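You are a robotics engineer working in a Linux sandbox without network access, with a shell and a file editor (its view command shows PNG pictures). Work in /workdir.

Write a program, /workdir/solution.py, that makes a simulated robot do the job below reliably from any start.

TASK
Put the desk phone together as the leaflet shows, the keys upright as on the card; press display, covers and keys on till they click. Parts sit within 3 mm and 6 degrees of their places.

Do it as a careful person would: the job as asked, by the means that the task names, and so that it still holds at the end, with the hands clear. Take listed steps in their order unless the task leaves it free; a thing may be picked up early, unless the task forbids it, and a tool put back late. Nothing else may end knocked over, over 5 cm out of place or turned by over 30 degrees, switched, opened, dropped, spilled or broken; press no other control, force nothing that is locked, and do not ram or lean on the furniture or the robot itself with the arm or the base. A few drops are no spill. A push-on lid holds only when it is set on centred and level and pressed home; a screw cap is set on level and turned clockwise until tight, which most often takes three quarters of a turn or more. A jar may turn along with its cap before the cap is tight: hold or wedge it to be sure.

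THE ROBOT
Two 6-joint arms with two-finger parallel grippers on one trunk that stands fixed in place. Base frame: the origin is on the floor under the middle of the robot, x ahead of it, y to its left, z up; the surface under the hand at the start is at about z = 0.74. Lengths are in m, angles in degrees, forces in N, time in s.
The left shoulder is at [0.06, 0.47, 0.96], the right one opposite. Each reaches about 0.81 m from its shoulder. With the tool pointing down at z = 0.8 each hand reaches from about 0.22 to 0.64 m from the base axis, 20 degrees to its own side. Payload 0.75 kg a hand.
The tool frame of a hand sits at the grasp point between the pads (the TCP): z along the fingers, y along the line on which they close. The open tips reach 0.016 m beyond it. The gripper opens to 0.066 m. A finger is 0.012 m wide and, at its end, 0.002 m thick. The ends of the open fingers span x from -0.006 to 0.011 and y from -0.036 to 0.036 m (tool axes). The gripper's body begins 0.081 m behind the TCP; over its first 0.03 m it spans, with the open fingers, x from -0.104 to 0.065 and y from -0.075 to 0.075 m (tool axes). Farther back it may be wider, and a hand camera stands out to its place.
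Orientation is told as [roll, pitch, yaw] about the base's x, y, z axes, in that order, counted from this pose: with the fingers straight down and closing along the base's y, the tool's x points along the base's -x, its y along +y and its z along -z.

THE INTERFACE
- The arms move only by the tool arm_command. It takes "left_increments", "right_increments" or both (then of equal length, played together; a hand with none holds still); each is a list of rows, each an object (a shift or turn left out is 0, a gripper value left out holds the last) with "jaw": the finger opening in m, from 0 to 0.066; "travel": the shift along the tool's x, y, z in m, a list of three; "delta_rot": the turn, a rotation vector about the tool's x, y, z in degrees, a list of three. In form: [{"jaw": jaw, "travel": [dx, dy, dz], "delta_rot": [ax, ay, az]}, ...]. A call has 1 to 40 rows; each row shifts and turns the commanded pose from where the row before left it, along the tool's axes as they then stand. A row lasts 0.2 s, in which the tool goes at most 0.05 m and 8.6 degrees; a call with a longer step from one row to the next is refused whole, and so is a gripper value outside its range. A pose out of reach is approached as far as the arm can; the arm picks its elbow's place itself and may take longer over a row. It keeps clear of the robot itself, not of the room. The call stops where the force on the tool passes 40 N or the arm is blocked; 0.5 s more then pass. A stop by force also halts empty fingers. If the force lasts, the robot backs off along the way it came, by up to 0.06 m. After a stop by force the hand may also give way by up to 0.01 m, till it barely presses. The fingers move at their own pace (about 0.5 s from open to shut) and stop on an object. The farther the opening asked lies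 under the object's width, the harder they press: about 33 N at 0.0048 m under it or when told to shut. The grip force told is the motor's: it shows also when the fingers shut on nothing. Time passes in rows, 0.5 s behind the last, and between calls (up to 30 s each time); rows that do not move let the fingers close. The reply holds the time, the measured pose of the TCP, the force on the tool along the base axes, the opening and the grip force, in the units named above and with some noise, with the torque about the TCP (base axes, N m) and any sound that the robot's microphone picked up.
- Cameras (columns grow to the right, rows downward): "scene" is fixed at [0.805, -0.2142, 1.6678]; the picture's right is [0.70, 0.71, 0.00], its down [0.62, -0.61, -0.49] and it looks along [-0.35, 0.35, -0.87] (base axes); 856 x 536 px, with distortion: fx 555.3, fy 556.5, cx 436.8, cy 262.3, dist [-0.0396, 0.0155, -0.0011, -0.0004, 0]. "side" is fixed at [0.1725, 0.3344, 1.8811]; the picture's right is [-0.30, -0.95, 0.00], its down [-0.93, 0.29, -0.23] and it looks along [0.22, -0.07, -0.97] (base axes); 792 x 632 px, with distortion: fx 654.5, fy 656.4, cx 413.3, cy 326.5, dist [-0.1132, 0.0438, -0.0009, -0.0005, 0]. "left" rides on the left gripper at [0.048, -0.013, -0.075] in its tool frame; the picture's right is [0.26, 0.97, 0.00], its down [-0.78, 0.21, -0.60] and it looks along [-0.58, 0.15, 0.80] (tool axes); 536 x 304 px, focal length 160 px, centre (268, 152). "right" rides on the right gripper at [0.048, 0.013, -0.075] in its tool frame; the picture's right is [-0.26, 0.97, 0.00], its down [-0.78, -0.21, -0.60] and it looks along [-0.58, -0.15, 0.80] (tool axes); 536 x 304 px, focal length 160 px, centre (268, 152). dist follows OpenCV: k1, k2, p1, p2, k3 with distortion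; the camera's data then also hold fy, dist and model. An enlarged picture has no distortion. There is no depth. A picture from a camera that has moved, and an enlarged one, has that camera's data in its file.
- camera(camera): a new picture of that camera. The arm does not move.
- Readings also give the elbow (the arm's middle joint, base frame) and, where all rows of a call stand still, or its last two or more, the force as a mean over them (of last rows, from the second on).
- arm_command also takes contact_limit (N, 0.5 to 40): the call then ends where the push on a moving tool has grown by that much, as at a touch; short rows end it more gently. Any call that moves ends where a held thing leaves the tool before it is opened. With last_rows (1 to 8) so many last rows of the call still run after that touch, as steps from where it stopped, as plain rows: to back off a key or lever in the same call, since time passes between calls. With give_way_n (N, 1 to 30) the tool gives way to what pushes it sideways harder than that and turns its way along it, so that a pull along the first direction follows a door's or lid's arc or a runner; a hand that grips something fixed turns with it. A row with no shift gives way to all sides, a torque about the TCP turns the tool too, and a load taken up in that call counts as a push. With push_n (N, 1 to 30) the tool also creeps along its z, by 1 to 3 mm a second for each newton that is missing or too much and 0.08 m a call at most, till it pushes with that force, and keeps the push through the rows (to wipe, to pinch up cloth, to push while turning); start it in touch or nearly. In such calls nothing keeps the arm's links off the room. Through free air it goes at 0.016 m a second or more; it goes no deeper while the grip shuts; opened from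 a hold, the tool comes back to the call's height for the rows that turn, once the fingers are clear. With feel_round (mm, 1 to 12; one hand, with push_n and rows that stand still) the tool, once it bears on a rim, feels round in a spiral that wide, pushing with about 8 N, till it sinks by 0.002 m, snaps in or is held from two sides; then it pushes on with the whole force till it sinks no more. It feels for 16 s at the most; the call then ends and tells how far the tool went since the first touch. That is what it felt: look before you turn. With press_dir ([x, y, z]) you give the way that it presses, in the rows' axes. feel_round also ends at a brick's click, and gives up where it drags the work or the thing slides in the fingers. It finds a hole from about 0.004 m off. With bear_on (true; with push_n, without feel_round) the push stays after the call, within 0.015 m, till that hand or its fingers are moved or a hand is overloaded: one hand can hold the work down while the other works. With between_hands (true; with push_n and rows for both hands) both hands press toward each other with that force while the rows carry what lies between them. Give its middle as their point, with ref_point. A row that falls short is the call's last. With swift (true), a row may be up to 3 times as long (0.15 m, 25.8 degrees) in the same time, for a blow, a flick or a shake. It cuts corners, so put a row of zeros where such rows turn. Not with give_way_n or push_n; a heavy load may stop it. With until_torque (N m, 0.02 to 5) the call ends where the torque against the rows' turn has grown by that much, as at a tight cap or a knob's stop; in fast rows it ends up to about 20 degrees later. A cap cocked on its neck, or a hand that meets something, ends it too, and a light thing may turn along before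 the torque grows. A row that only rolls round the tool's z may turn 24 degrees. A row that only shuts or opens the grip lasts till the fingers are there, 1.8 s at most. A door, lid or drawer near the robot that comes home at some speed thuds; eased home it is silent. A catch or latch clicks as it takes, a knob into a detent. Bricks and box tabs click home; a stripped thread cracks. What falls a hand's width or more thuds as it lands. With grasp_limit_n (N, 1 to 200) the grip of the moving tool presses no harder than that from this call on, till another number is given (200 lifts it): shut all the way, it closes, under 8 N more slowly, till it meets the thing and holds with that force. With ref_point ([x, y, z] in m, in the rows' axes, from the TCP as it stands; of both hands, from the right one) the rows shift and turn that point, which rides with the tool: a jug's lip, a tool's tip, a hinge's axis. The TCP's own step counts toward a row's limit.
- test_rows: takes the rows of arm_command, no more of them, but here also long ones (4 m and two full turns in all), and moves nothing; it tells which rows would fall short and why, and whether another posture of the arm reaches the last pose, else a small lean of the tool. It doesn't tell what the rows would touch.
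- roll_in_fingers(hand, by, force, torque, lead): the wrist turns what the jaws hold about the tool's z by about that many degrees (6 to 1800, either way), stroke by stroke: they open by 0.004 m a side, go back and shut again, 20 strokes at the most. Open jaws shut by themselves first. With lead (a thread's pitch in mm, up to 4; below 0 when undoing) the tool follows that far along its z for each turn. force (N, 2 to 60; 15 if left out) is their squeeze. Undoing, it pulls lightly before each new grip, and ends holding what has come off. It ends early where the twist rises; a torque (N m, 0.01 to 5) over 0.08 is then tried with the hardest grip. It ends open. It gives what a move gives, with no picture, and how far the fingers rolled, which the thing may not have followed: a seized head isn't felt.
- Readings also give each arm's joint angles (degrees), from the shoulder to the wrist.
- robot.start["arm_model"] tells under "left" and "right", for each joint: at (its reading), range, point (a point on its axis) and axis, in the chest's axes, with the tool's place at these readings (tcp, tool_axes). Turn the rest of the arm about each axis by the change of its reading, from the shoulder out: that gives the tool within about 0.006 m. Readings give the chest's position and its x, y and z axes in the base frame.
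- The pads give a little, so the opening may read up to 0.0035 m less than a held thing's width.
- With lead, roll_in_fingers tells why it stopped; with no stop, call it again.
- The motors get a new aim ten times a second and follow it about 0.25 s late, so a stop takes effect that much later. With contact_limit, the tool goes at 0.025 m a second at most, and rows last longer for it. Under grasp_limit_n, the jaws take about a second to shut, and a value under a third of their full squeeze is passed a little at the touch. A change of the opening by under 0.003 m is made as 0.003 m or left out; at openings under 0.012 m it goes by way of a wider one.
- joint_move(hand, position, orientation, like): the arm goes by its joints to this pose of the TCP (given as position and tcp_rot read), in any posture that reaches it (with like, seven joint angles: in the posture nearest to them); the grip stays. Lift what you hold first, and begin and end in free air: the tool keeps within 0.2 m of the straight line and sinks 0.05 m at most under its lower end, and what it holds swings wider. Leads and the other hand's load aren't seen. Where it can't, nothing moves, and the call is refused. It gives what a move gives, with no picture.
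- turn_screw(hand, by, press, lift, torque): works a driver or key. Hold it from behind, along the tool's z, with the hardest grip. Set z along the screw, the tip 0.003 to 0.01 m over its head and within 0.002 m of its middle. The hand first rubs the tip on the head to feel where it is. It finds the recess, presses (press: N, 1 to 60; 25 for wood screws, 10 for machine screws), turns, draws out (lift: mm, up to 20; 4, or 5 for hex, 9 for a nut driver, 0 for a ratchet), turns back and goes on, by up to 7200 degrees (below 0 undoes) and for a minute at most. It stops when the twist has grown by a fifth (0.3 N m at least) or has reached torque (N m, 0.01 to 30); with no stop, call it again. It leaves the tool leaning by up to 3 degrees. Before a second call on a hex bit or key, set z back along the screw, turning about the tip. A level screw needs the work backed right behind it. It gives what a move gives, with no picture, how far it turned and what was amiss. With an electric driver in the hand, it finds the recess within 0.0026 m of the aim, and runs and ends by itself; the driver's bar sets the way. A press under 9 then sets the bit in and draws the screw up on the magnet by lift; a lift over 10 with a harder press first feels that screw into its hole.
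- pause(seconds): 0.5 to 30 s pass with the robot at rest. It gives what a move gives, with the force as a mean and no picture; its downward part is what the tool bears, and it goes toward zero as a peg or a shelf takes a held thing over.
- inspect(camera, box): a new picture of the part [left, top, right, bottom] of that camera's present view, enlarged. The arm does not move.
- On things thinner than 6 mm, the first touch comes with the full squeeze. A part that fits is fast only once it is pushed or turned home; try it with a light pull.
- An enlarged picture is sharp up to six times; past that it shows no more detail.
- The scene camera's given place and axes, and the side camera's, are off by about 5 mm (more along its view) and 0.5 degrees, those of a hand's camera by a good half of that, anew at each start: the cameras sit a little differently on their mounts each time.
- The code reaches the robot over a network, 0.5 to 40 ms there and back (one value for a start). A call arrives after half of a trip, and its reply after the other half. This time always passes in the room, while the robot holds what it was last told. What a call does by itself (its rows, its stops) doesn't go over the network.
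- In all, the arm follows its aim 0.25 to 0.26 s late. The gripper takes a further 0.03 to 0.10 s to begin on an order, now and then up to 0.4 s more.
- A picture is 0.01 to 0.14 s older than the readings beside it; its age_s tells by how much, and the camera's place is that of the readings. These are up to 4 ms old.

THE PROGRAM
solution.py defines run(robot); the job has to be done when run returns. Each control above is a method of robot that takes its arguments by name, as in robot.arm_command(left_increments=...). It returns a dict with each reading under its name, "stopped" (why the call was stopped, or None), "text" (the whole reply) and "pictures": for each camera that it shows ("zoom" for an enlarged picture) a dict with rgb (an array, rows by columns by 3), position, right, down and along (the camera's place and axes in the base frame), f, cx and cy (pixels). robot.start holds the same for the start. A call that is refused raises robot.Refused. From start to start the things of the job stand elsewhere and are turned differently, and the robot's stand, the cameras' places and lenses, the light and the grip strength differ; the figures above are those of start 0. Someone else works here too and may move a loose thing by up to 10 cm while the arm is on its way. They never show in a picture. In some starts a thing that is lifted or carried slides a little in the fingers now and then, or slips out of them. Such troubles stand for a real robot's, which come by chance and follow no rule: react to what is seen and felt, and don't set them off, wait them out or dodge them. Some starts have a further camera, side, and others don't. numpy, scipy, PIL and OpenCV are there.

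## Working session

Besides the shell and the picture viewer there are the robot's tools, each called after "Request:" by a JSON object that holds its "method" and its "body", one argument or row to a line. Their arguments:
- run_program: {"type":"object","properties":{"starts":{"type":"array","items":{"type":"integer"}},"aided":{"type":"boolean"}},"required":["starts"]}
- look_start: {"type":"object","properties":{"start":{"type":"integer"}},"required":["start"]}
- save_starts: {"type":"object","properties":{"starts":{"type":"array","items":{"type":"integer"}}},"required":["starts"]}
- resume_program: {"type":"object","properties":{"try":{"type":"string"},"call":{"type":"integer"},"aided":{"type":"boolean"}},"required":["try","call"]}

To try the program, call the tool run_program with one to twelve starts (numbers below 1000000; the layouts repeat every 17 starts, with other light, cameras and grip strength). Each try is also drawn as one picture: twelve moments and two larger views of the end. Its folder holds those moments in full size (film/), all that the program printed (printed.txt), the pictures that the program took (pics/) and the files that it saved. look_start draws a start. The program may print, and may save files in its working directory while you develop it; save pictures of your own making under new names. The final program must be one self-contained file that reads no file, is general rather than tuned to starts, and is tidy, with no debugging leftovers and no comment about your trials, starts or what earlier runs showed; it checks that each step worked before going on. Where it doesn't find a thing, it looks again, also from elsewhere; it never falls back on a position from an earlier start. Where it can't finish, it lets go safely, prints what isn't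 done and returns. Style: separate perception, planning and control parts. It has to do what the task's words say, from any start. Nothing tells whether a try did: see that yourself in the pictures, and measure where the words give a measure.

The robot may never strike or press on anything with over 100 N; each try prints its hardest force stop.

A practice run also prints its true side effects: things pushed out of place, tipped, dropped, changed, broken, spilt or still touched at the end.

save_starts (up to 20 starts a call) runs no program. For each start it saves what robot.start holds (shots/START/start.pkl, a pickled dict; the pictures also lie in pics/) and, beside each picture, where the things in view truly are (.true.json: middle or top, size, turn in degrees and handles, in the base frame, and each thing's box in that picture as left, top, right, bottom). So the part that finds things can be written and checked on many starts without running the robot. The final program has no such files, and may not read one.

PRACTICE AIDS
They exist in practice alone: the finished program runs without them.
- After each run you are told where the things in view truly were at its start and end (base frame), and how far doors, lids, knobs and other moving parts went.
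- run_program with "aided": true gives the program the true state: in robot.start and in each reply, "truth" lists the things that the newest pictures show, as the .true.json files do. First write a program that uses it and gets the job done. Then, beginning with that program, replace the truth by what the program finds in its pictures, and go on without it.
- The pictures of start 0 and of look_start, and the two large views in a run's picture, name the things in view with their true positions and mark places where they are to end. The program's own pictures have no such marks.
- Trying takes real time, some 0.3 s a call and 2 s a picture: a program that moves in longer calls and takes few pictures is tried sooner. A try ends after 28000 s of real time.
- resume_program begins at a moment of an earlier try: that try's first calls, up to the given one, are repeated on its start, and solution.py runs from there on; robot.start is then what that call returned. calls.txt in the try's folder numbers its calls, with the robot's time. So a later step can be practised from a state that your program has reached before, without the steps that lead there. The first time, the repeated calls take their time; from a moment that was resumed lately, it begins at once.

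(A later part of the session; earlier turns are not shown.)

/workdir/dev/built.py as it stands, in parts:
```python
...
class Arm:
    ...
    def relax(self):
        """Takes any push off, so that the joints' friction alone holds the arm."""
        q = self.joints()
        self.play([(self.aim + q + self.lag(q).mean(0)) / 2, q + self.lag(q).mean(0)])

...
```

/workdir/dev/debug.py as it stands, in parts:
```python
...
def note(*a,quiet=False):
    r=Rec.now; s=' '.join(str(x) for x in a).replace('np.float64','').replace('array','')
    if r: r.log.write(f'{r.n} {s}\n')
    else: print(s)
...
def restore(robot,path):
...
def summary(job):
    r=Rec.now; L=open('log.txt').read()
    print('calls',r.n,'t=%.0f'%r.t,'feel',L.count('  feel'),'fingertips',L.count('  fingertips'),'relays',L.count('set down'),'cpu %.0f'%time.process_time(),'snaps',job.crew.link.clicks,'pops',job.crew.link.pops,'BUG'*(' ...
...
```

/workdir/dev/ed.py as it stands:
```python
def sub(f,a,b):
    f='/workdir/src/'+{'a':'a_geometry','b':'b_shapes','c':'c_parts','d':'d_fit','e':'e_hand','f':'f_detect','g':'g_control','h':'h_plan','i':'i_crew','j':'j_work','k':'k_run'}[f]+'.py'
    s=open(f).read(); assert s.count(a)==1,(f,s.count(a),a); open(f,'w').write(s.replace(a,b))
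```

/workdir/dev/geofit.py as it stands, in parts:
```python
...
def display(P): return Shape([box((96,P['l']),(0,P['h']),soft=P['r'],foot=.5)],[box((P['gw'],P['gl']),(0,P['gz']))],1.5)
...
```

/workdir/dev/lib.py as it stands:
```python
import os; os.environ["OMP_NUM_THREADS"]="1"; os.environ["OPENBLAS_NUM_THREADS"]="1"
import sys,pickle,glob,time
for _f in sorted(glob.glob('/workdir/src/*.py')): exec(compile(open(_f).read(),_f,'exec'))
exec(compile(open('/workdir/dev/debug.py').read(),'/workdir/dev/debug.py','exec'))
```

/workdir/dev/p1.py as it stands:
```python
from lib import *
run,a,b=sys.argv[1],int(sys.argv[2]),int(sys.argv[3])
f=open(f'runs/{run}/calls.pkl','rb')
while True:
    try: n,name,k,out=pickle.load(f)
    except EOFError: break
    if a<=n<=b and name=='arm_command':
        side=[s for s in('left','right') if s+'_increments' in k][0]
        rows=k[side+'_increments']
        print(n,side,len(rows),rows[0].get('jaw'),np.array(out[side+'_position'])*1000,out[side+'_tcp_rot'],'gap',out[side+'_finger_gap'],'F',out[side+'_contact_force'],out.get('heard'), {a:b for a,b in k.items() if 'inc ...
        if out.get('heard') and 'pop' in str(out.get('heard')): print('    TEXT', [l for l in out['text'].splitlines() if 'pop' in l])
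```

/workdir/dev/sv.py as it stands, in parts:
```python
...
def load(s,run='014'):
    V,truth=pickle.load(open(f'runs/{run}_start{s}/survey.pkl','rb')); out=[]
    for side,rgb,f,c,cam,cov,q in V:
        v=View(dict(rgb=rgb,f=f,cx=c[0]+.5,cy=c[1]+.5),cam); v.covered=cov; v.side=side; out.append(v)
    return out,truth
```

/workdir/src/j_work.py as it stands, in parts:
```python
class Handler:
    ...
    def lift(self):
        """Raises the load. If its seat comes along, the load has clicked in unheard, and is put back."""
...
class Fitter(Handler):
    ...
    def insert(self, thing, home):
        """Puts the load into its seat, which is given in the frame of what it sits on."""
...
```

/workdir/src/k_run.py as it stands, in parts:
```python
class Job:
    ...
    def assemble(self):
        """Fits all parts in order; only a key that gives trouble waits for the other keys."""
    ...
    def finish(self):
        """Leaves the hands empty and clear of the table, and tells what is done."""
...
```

Request:
{"method": "resume_program", "body": {
  "try": "037_start55",
  "call": 318,
  "aided": true
}}

```text
start 55: the program ran to its end; ended at 394 s after 11 calls; force stops 0; side effects: none; picture: runs/046_start55/film.png
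truly, at the start (base frame, m): phone tub middle [0.436, 0.286, 0.752], turned 2.0 degrees; circuit board middle [0.337, 0.49, 0.751], turned -97.0 degrees; phone speaker middle [0.283, 0.33, 0.748], turned 14.0 degrees; hook plunger middle [0.264, 0.248, 0.757], turned 64.0 degrees; spare handset middle [0.571, 0.003, 0.758], turned -4.0 degrees; phone display middle [0.271, 0.148, 0.75], turned -96.0 degrees; cradle cover middle [0.339, 0.711, 0.749], turned 173.0 degrees; keypad cover middle [0.562, 0.583, 0.746], turned 0.0 degrees; eight keycap middle [0.51, -0.03, 0.747], turned 26.0 degrees; star keycap middle [0.511, 0.435, 0.747], turned -4.0 degrees; three keycap middle [0.44, 0.049, 0.747], turned -78.0 degrees; five keycap middle [0.305, -0.015, 0.747], turned -144.0 degrees; pound keycap middle [0.493, 0.12, 0.747], turned -21.0 degrees; one keycap middle [0.592, 0.154, 0.747], turned -132.0 degrees; seven keycap middle [0.438, -0.004, 0.747], turned 178.0 degrees; zero keycap middle [0.617, 0.297, 0.747], turned 47.0 degrees
truly, at the end (base frame, m): phone tub middle [0.429, 0.29, 0.752], turned 2.0 degrees; circuit board middle [0.457, 0.291, 0.76], turned 2.0 degrees; hook plunger middle [0.352, 0.306, 0.763], turned 2.0 degrees; spare handset middle [0.571, 0.003, 0.758], turned -4.0 degrees; phone display middle [0.455, 0.346, 0.761], turned -178.0 degrees; cradle cover middle [0.353, 0.286, 0.768], turned 2.0 degrees; keypad cover middle [0.458, 0.291, 0.766], turned 2.0 degrees; eight keycap middle [0.51, -0.03, 0.747], turned 26.0 degrees; star keycap middle [0.511, 0.435, 0.747], turned -4.0 degrees; three keycap middle [0.44, 0.049, 0.747], turned -78.0 degrees; five keycap middle [0.305, -0.015, 0.747], turned -144.0 degrees; pound keycap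 middle [0.493, 0.12, 0.747], turned -21.0 degrees; one keycap middle [0.592, 0.154, 0.747], turned -132.0 degrees; seven keycap middle [0.438, -0.004, 0.747], turned 178.0 degrees; zero keycap middle [0.617, 0.297, 0.747], turned 47.0 degrees; four keycap middle [0.484, 0.165, 0.747], turned 103.0 degrees
Trouble the keypad cover has slipped out
False 0
318 PLAN keypad cover left home cost 6.3 w48 lean 0 at [465. 292.] yaw 92
327 grip keypad cover open 54 [-1.   0.5 -0.2] [-0.3 -0.2  0.3] gap 47.3
329   ! stopped in row 3 (left hand): the held thing left the tool; the commanded pose is now the measured one
```

```bash
cd /workdir/dev; cat > /tmp/e6.py <<'EOF'
import sys; sys.path.insert(0,'/workdir/dev')
from ed import sub
sub('j','''        """How far the raised load is above its seat, which has either stayed or come along."""''','''        """How far at most the raised load is above its seat, which has either stayed or come along."""''')
sub('j','''        fit, start = max(fits, key=lambda pair: pair[0].support)
        note("  LIFT"''','''        credible = max(0.5, *(fit.support - 0.06 for fit, _ in fits))
        note("  LIFT"''')
sub('j','''        return (frame - fit.motion @ start)[2, 3] if fit.support > 0.5 else np.inf
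''','''        return max(((frame - fit.motion @ start)[2, 3] for fit, start in fits if fit.support > credible), default=np.inf)
''')
EOF
python3 /tmp/e6.py; cd ..; cat > solution.py <<'EOF'
import sys; sys.path.insert(0,'/workdir/dev')
from lib import *
def run(robot):
    job=restore(robot,'/workdir/runs/037_start55/ck/display.ck'); crew,scene,fitter=job.crew,job.scene,job.fitter
    plain=fitter.sink_in
    def twice(home):
        n=crew.link.clicks
        seat=plain(home); crew.arm.relax()
        if crew.link.clicks>n or not crew.load.thing.kind.clicks: return seat
        if not fitter.lift(): note('FALSE FAST'); crew.link.clicks-=1; crew.load.thing.fitted=False; return seat
        return plain(home)
    fitter.sink_in=twice
    job.assemble(); job.finish(); summary(job)
    print(''.join(l for l in open('log.txt') if any(w in l for w in ('LIFT','pop','FALSE','TROUBLE'))))
EOF
```

```text
(no output)
```

Request:
{"method": "resume_program", "body": {
  "try": "037_start55",
  "call": 237,
  "aided": true
}}

```text
start 55: the program ran to its end; ended at 1387 s after 884 calls; force stops 0; side effects: none; picture: runs/047_start55/film.png
truly, at the start (base frame, m): phone tub middle [0.436, 0.286, 0.752], turned 2.0 degrees; circuit board middle [0.337, 0.49, 0.751], turned -97.0 degrees; phone speaker middle [0.283, 0.33, 0.748], turned 14.0 degrees; hook plunger middle [0.264, 0.248, 0.757], turned 64.0 degrees; spare handset middle [0.571, 0.003, 0.758], turned -4.0 degrees; phone display middle [0.271, 0.148, 0.75], turned -96.0 degrees; cradle cover middle [0.339, 0.711, 0.749], turned 173.0 degrees; keypad cover middle [0.562, 0.583, 0.746], turned 0.0 degrees; eight keycap middle [0.51, -0.03, 0.747], turned 26.0 degrees; star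 keycap middle [0.511, 0.435, 0.747], turned -4.0 degrees; three keycap middle [0.44, 0.049, 0.747], turned -78.0 degrees; five keycap middle [0.305, -0.015, 0.747], turned -144.0 degrees; pound keycap middle [0.493, 0.12, 0.747], turned -21.0 degrees; one keycap middle [0.592, 0.154, 0.747], turned -132.0 degrees; seven keycap middle [0.438, -0.004, 0.747], turned 178.0 degrees; zero keycap middle [0.617, 0.297, 0.747], turned 47.0 degrees
truly, at the end (base frame, m): phone tub middle [0.436, 0.294, 0.752], turned 1.0 degrees; circuit board middle [0.464, 0.295, 0.76], turned 1.0 degrees; phone speaker middle [0.36, 0.264, 0.754], turned 47.0 degrees; hook plunger middle [0.36, 0.312, 0.763], turned 1.0 degrees; spare handset middle [0.36, 0.293, 0.787], turned 1.0 degrees; phone display middle [0.463, 0.35, 0.761], turned -179.0 degrees; cradle cover middle [0.36, 0.293, 0.768], turned 1.0 degrees; keypad cover middle [0.465, 0.294, 0.766], turned 1.0 degrees; eight keycap middle [0.453, 0.251, 0.772], turned 1.0 degrees; star keycap middle [0.427, 0.228, 0.772], turned -179.0 degrees; three keycap middle [0.478, 0.298, 0.772], turned 0.0 degrees; five keycap middle [0.452, 0.274, 0.772], turned 1.0 degrees; pound keycap middle [0.479, 0.229, 0.772], turned 1.0 degrees; one keycap middle [0.426, 0.297, 0.772], turned 0.0 degrees; seven keycap middle [0.427, 0.251, 0.772], turned 1.0 degrees; zero keycap middle [0.453, 0.228, 0.772], turned 2.0 degrees
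FT [2.4 -1.3 18.2|-0.5 -0.6 -0.2] [((0.71), '[2.2 -1.7 17.8|-0.2 -1.0 -0.3]'), ((0.61), '[2.6 -1.4 15.3|1.3 -0.1 -0.1]')]
540   LIFT [2.5 -1.2 30.1|-0.4 -0.5 -0.3] [((0.7), '[2.4 -1.5 30.0|-0.4 -0.8 -0.4]'), ((0.41), '[3.8 1.0 4.9|-2.1 0.0 0.3]')]
592   LIFT [2.4 -0.7 17.0|0.0 -0.2 -0.4] [((0.57), '[2.7 -1.1 16.0|0.8 0.1 -0.4]'), ((0.56), '[2.6 -1.1 14.7|1.6 -1.1 -0.4]')]
594   LIFT [1.0 -0.8 28.4|-0.1 -0.1 -0.3] [((0.56), '[1.1 -1.4 27.6|0.9 -0.0 -0.4]'), ((0.36), '[-2.7 0.1 -0.1|2.3 -3.9 -0.1]')]
641   LIFT [3.5 -1.7 18.4|-0.5 -0.5 -0.4] [((0.61), '[3.9 -2.3 18.2|0.1 0.2 -0.1]'), ((0.35), '[-1.0 1.4 0.5|2.2 0.7 0.1]')]
643   LIFT [4.6 -1.9 30.8|-0.7 -1.0 -0.4] [((0.62), '[4.7 -2.6 30.8|-0.1 -0.9 -0.2]'), ((0.35), '[0.1 1.5 4.3|0.2 -4.1 0.2]')]
699   LIFT [-0.2 1.0 10.8|-0.1 0.5 -0.0] [((0.63), '[-0.4 0.4 8.9|0.5 0.9 0.1]'), ((0.62), '[-0.5 0.4 8.5|0.6 1.3 0.1]')]
701   LIFT [-1.2 1.7 22.3|-0.0 0.4 0.0] [((0.63), '[-0.2 0.5 21.9|0.6 0.6 0.1]'), ((0.35), '[-1.5 2.6 -4.4|0.5 0.7 -0.7]')]
750   LIFT [0.2 1.1 9.6|0.7 0.3 0.2] [((0.65), '[0.0 0.4 7.8|1.1 -0.4 0.0]'), ((0.65), '[0.2 0.4 7.2|1.1 -0.8 0.1]')]
752   LIFT [0.6 1.2 23.5|0.6 -0.0 0.0] [((0.66), '[0.4 0.3 22.1|0.8 -1.0 -0.0]'), ((0.64), '[0.5 0.0 17.7|2.4 -3.8 -0.2]')]
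795   LIFT [1.3 -0.2 13.5|-0.2 -0.5 0.2] [((0.67), '[1.4 -0.3 12.6|0.0 0.2 0.2]'), ((0.66), '[1.4 -0.2 12.4|0.1 0.3 0.2]')]
797   LIFT [-0.3 1.1 24.5|-0.0 -0.2 0.5] [((0.66), '[1.5 1.0 24.2|-0.1 0.6 0.5]'), ((0.52), '[-1.2 3.5 10.0|6.1 2.6 -0.4]')]
861   LIFT [-2.1 1.4 10.8|0.3 0.3 -0.1] [((0.66), '[0.1 0.1 10.3|0.8 0.5 0.2]'), ((0.65), '[0.0 0.4 9.5|1.1 1.1 0.2]')]
863   LIFT [-3.3 1.8 21.5|0.4 0.6 -0.1] [((0.65), '[-1.6 0.5 20.2|1.0 1.1 0.2]'), ((0.4), '[-3.5 3.8 -2.7|4.9 1.1 0.2]')]
912   LIFT [2.1 0.4 18.1|-0.3 -0.7 0.4] [((0.64), '[2.2 -0.6 18.4|-0.2 -0.2 0.4]'), ((0.51), '[2.3 0.3 8.2|3.8 -3.6 0.8]')]
914   LIFT [2.9 -0.1 28.6|-0.4 -0.7 0.3] [((0.64), '[2.7 -0.9 28.6|-0.0 -0.5 0.2]'), ((0.46), '[0.1 2.9 6.2|2.9 -0.5 0.5]')]
963   LIFT [0.9 -1.1 12.5|-0.3 -0.4 -0.1] [((0.69), '[0.8 0.5 9.3|0.9 0.0 0.3]'), ((0.69), '[0.4 0.8 8.5|1.1 0.5 0.1]')]
965   LIFT [2.1 -1.7 24.4|-0.3 -0.4 -0.1] [((0.67), '[2.0 -0.3 20.8|0.9 0.5 0.1]'), ((0.57), '[0.6 1.7 14.3|2.1 6.0 -1.0]')]
1011   LIFT [-1.3 0.2 14.1|-0.2 0.4 0.2] [((0.75), '[-0.6 0.1 12.6|0.3 0.1 0.5]'), ((0.74), '[-0.5 0.2 12.3|0.3 0.2 0.5]')]
1013   LIFT [-1.1 -0.4 26.5|-0.3 0.4 0.2] [((0.74), '[-0.2 -0.3 25.7|0.1 0.0 0.5]'), ((0.44), '[0.6 2.5 10.2|4.5 0.9 0.5]')]
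1033   ! heard: pop
```

```bash
cd /workdir; grep -E "LIFT|FALSE|TROUBLE" runs/047_start55/log.txt | head -12 | cut -c1-150; awk '$1>=1013' runs/047_start55/log.txt | grep -vE "group|play" | cut -c1-150 | head -30; python3 dev/p1.py 047_start55 $((1022)) 1035 | cut -c1-120; tail -3 runs/047_start55/printed.txt | cut -c1-100; grep -n "put together\|Not done\|^calls" runs/047_start55/printed.txt
```

```text
269   LIFT [0.4 -1.9 12.9|-0.7 -0.5 -0.0] [((0.59), '[-0.8 -1.0 12.2|-0.9 -0.8 -0.4]'), ((0.51), '[1.4 -0.2 -0.2|-1.7 -4.3 -1.8]')]
271   LIFT [-0.6 -1.1 29.6|-0.7 -0.5 -0.1] [((0.64), '[-0.2 -1.2 29.8|-0.6 -0.1 -0.1]'), ((0.46), '[3.5 0.9 5.5|-1.7 -6.9 -1.9]')]
316 TROUBLE the keypad cover has slipped out 
367   LIFT [2.3 -0.2 14.2|-0.2 -1.0 -0.0] [((0.68), '[2.4 -0.7 13.5|-0.4 -0.9 -0.2]'), ((0.6), '[-0.1 -1.1 1.4|0.1 2.7 2.0]')]
369   LIFT [-0.4 -0.1 22.7|-0.1 -0.2 -0.1] [((0.7), '[-0.9 0.8 22.0|0.3 -0.5 0.1]'), ((0.49), '[-1.6 -3.2 3.5|-0.6 3.5 2.5]')]
440   LIFT [-0.4 0.2 17.3|0.2 -0.2 0.0] [((0.66), '[0.5 -0.7 16.4|1.0 0.1 0.0]'), ((0.58), '[0.3 0.2 9.9|2.0 -3.7 -0.6]')]
442   LIFT [0.3 0.0 29.7|0.3 -0.3 -0.0] [((0.63), '[1.3 -1.1 28.5|1.1 0.1 -0.0]'), ((0.52), '[2.6 0.3 5.1|-1.7 0.1 -0.3]')]
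491   LIFT [2.3 -1.7 15.8|-0.6 -0.8 -0.2] [((0.65), '[1.3 -1.7 14.2|0.4 -0.2 -0.2]'), ((0.65), '[1.2 -1.7 14.0|0.4 -0.3 -0.2]')]
493   LIFT [2.0 -1.7 29.1|-0.6 -0.8 -0.3] [((0.64), '[1.3 -2.7 28.4|0.7 -1.0 -0.4]'), ((0.46), '[2.2 6.5 3.8|3.8 0.1 0.4]')]
538   LIFT [2.4 -1.3 18.2|-0.5 -0.6 -0.2] [((0.71), '[2.2 -1.7 17.8|-0.2 -1.0 -0.3]'), ((0.61), '[2.6 -1.4 15.3|1.3 -0.1 -0.1]')]
540   LIFT [2.5 -1.2 30.1|-0.4 -0.5 -0.3] [((0.7), '[2.4 -1.5 30.0|-0.4 -0.8 -0.4]'), ((0.41), '[3.8 1.0 4.9|-2.1 0.0 0.3]')]
592   LIFT [2.4 -0.7 17.0|0.0 -0.2 -0.4] [((0.57), '[2.7 -1.1 16.0|0.8 0.1 -0.4]'), ((0.56), '[2.6 -1.1 14.7|1.6 -1.1 -0.4]')]
1013   LIFT [-1.1 -0.4 26.5|-0.3 0.4 0.2] [((0.74), '[-0.2 -0.3 25.7|0.1 0.0 0.5]'), ((0.44), '[0.6 2.5 10.2|4.5 0.9 0.5]')]
1015 held key # 0.72 [0.1 0.0 -0.0|-0.2 -0.1 0.2]
1016 phone 0.79 1601 [-0.9 -0.0 0.7|-0.4 0.2 -0.2]
1016     can seat: deeper 2.6 clear 0.6
1017   near [-0.9 -0.5 9.8|0.1 -0.1 -0.4]
1018 held key # 0.78 [-0.1 0.0 0.0|0.1 0.1 -0.1]
1018 phone 0.75 879 [-0.1 0.5 -0.3|-0.2 0.4 -0.1]
1020   lined up [0.4 -0.5 10.1|-0.2 -0.4 0.2]
1021     down [-0.3 0.3 5.5|-0.0 -0.1 0.1]
1022     down [0.2 0.3 1.2|0.1 -0.0 0.1]
1025 held key # 0.68 [0.5 0.0 -0.3|-0.1 -0.6 0.0]
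1025   sunk [1.6 -0.6 1.0|-0.2 -0.7 0.1] height 1.0 TRUE [ 42.8 -66.8] yaw 0 tilt 2 z [25. 41.]
1030   ! heard: snap
1030   pushes 5 [ 3.2 -3.3 10.9] True
1033   ! heard: pop
1036 phone 0.75 1215 [-0.3 0.7 1.4|-0.3 0.2 0.0]
1036 SEAT key # 0.8 [-0.6 -0.0 1.1|-0.1 -0.5 0.3] TRUE [ 41.9 -65.7] yaw 0 tilt 0 z [24. 39.]
1036 == checkpoint key # t=1236
1036 LOOSE 1 press keypad cover
1038 phone 0.77 1568 [0.1 0.4 0.8|-0.2 -0.0 0.0]
1042   fingertips left [0.2 0.4 1.3|0.2 0.3 -0.2]
1046   ! heard: snap
1046   pushes 4 [ 5.  -0.9 23. ] True
1048 PLAN handset right [300.  61.] cost 28.5 w36 lean -36 at [570.   3.] yaw 71
1051 lying handset 0.62 [-0.3 -0.6 1.2|0.1 -0.1 0.4]
1051     reverse 0.63
1053 lying handset 0.58 [-0.3 -0.7 0.4|0.3 0.1 0.1]
1057 grip handset open 58.0 [ 0.4 -0.3  0.1] [-0.3  0.4  0. ] gap 35.3
1061 set down left 2.6 [1.0 0.5 0.6|0.2 -0.1 0.1]
1074 RUM wide handset [301.  62.] 45 4 views: 0.75 ev 189 at [306.8  70.5 757.6] up [-0. -0. 10.] 199021 | TRUE (([304.,  71., 758.]), 0, ([ 0., 36.])
1022 left 3 None [478.8 226.2 786.9] [1.5, -12.2, -1.3] gap 0.0154 F [-5.2, 2.4, 5.0] None {}
1023 left 2 None [479.8 225.4 786.9] [1.3, -12.4, -1.3] gap 0.0154 F [-4.5, 1.8, 7.4] None {}
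1024 left 2 None [479.7 225.4 787. ] [1.3, -12.3, -1.3] gap 0.0154 F [-0.8, 0.1, 2.2] None {}
1026 left 3 None [479.6 225.4 786.7] [1.3, -12.5, -1.4] gap 0.0154 F [2.5, -2.4, 6.5] None {}
1027 left 3 None [479.3 225.6 786.7] [1.2, -12.5, -1.5] gap 0.0154 F [3.4, -2.0, 7.0] None {}
1028 left 3 None [478.9 225.9 786.7] [1.3, -12.5, -1.5] gap 0.0154 F [2.9, -1.5, 9.3] None {}
1029 left 3 None [478.8 226.1 786.6] [1.2, -12.4, -1.6] gap 0.0154 F [5.1, -3.9, 11.7] None {}
1030 left 3 None [478.2 226.4 785.8] [1.3, -12.5, -1.6] gap 0.0154 F [3.2, -3.3, 10.9] snap {}
1031 left 2 None [478.1 226.3 785.9] [1.3, -12.5, -1.7] gap 0.0154 F [-0.6, 1.4, -1.1] None {}
1032 left 2 None [478.  226.3 786.1] [1.3, -12.4, -1.7] gap 0.0154 F [0.6, -0.6, -1.4] None {}
1033 left 1 0.019 [478.2 226.7 786.3] [1.5, -12.5, -1.7] gap 0.0185 F [1.3, -1.5, -1.4] pop {}
    TEXT ['heard: pop']
1034 left 4 None [477.3 226.7 821.6] [1.4, -12.5, -1.7] gap 0.0185 F [-0.5, -0.1, -3.7] None {}
1035 left 3 0.066 [477.7 226.3 853.7] [1.4, -12.5, -1.6] gap 0.0658 F [0.1, 0.4, -2.5] None {}
1013   LIFT [-1.1 -0.4 26.5|-0.3 0.4 0.2] [((0.74), '[-0.2 -0.3 25.7|0.1 0.0 0.5]'), ((0.44), '[0.6 
1033   ! heard: pop

2:The phone is put together.
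3:calls 1121 t=1387 feel 4 fingertips 2 relays 2 cpu 154 snaps 16 pops 1 
```

```bash
cd /workdir; ls; ls src dev; wc -l src/*.py; cp -r src dev/src_bak6
```

```text
dev
pics
runs
shots
solution.py
src
start0
view
dev:
R.pkl
__pycache__
basic.py
build.py
built.py
common.py
ctl.py
debug.py
dims.pkl
drift.py
e_pop.py
e_pop2.py
e_pop3.py
ed.py
err1.pkl
err1.py
err2.py
f2.py
f3.py
f4.py
fing.py
g1.py
g2.py
g3.py
g4.py
geofit.py
glyphs.pkl
glyphs.txt
h1.py
jl.py
k1.py
k2.py
k3.py
k4.py
k5.py
lag.py
lag2.py
lag3.py
lag4.py
lag5.py
lag6.py
lag7.py
lag8.py
lagrows.pkl
lib.py
list2.py
list_starts.py
m.py
m2.py
m3.py
m4.py
m5.py
m6.py
mont.py
mosaic.py
mounts.pkl
p1.py
p2.py
plans.py
pop_a.py
pop_b.py
pp.py
reach.py
rect.py
res.sh
s1.py
s2.py
s3.py
s4.py
sol_dev.py
sol_drop.py
sol_show.py
src_bak1
src_bak2
src_bak3
src_bak4
src_bak5
starts.txt
sv.py
t1.py
t10.py
t11.py
t12.py
t2.py
t3.py
t4.py
t5.py
t6.py
t7.py
t8.py
t9.py
t_fast.sh
tubb.py
tubc.py
tubr.py
tubv.py
u.py
u2.py
u3.py
w1.py
w2.py

src:
a_geometry.py
b_shapes.py
c_parts.py
d_fit.py
e_hand.py
f_detect.py
g_control.py
h_plan.py
i_crew.py
j_work.py
k_run.py
   168 src/a_geometry.py
   195 src/b_shapes.py
   194 src/c_parts.py
   306 src/d_fit.py
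   154 src/e_hand.py
   102 src/f_detect.py
   213 src/g_control.py
   438 src/h_plan.py
   307 src/i_crew.py
   415 src/j_work.py
   109 src/k_run.py
  2601 total
```

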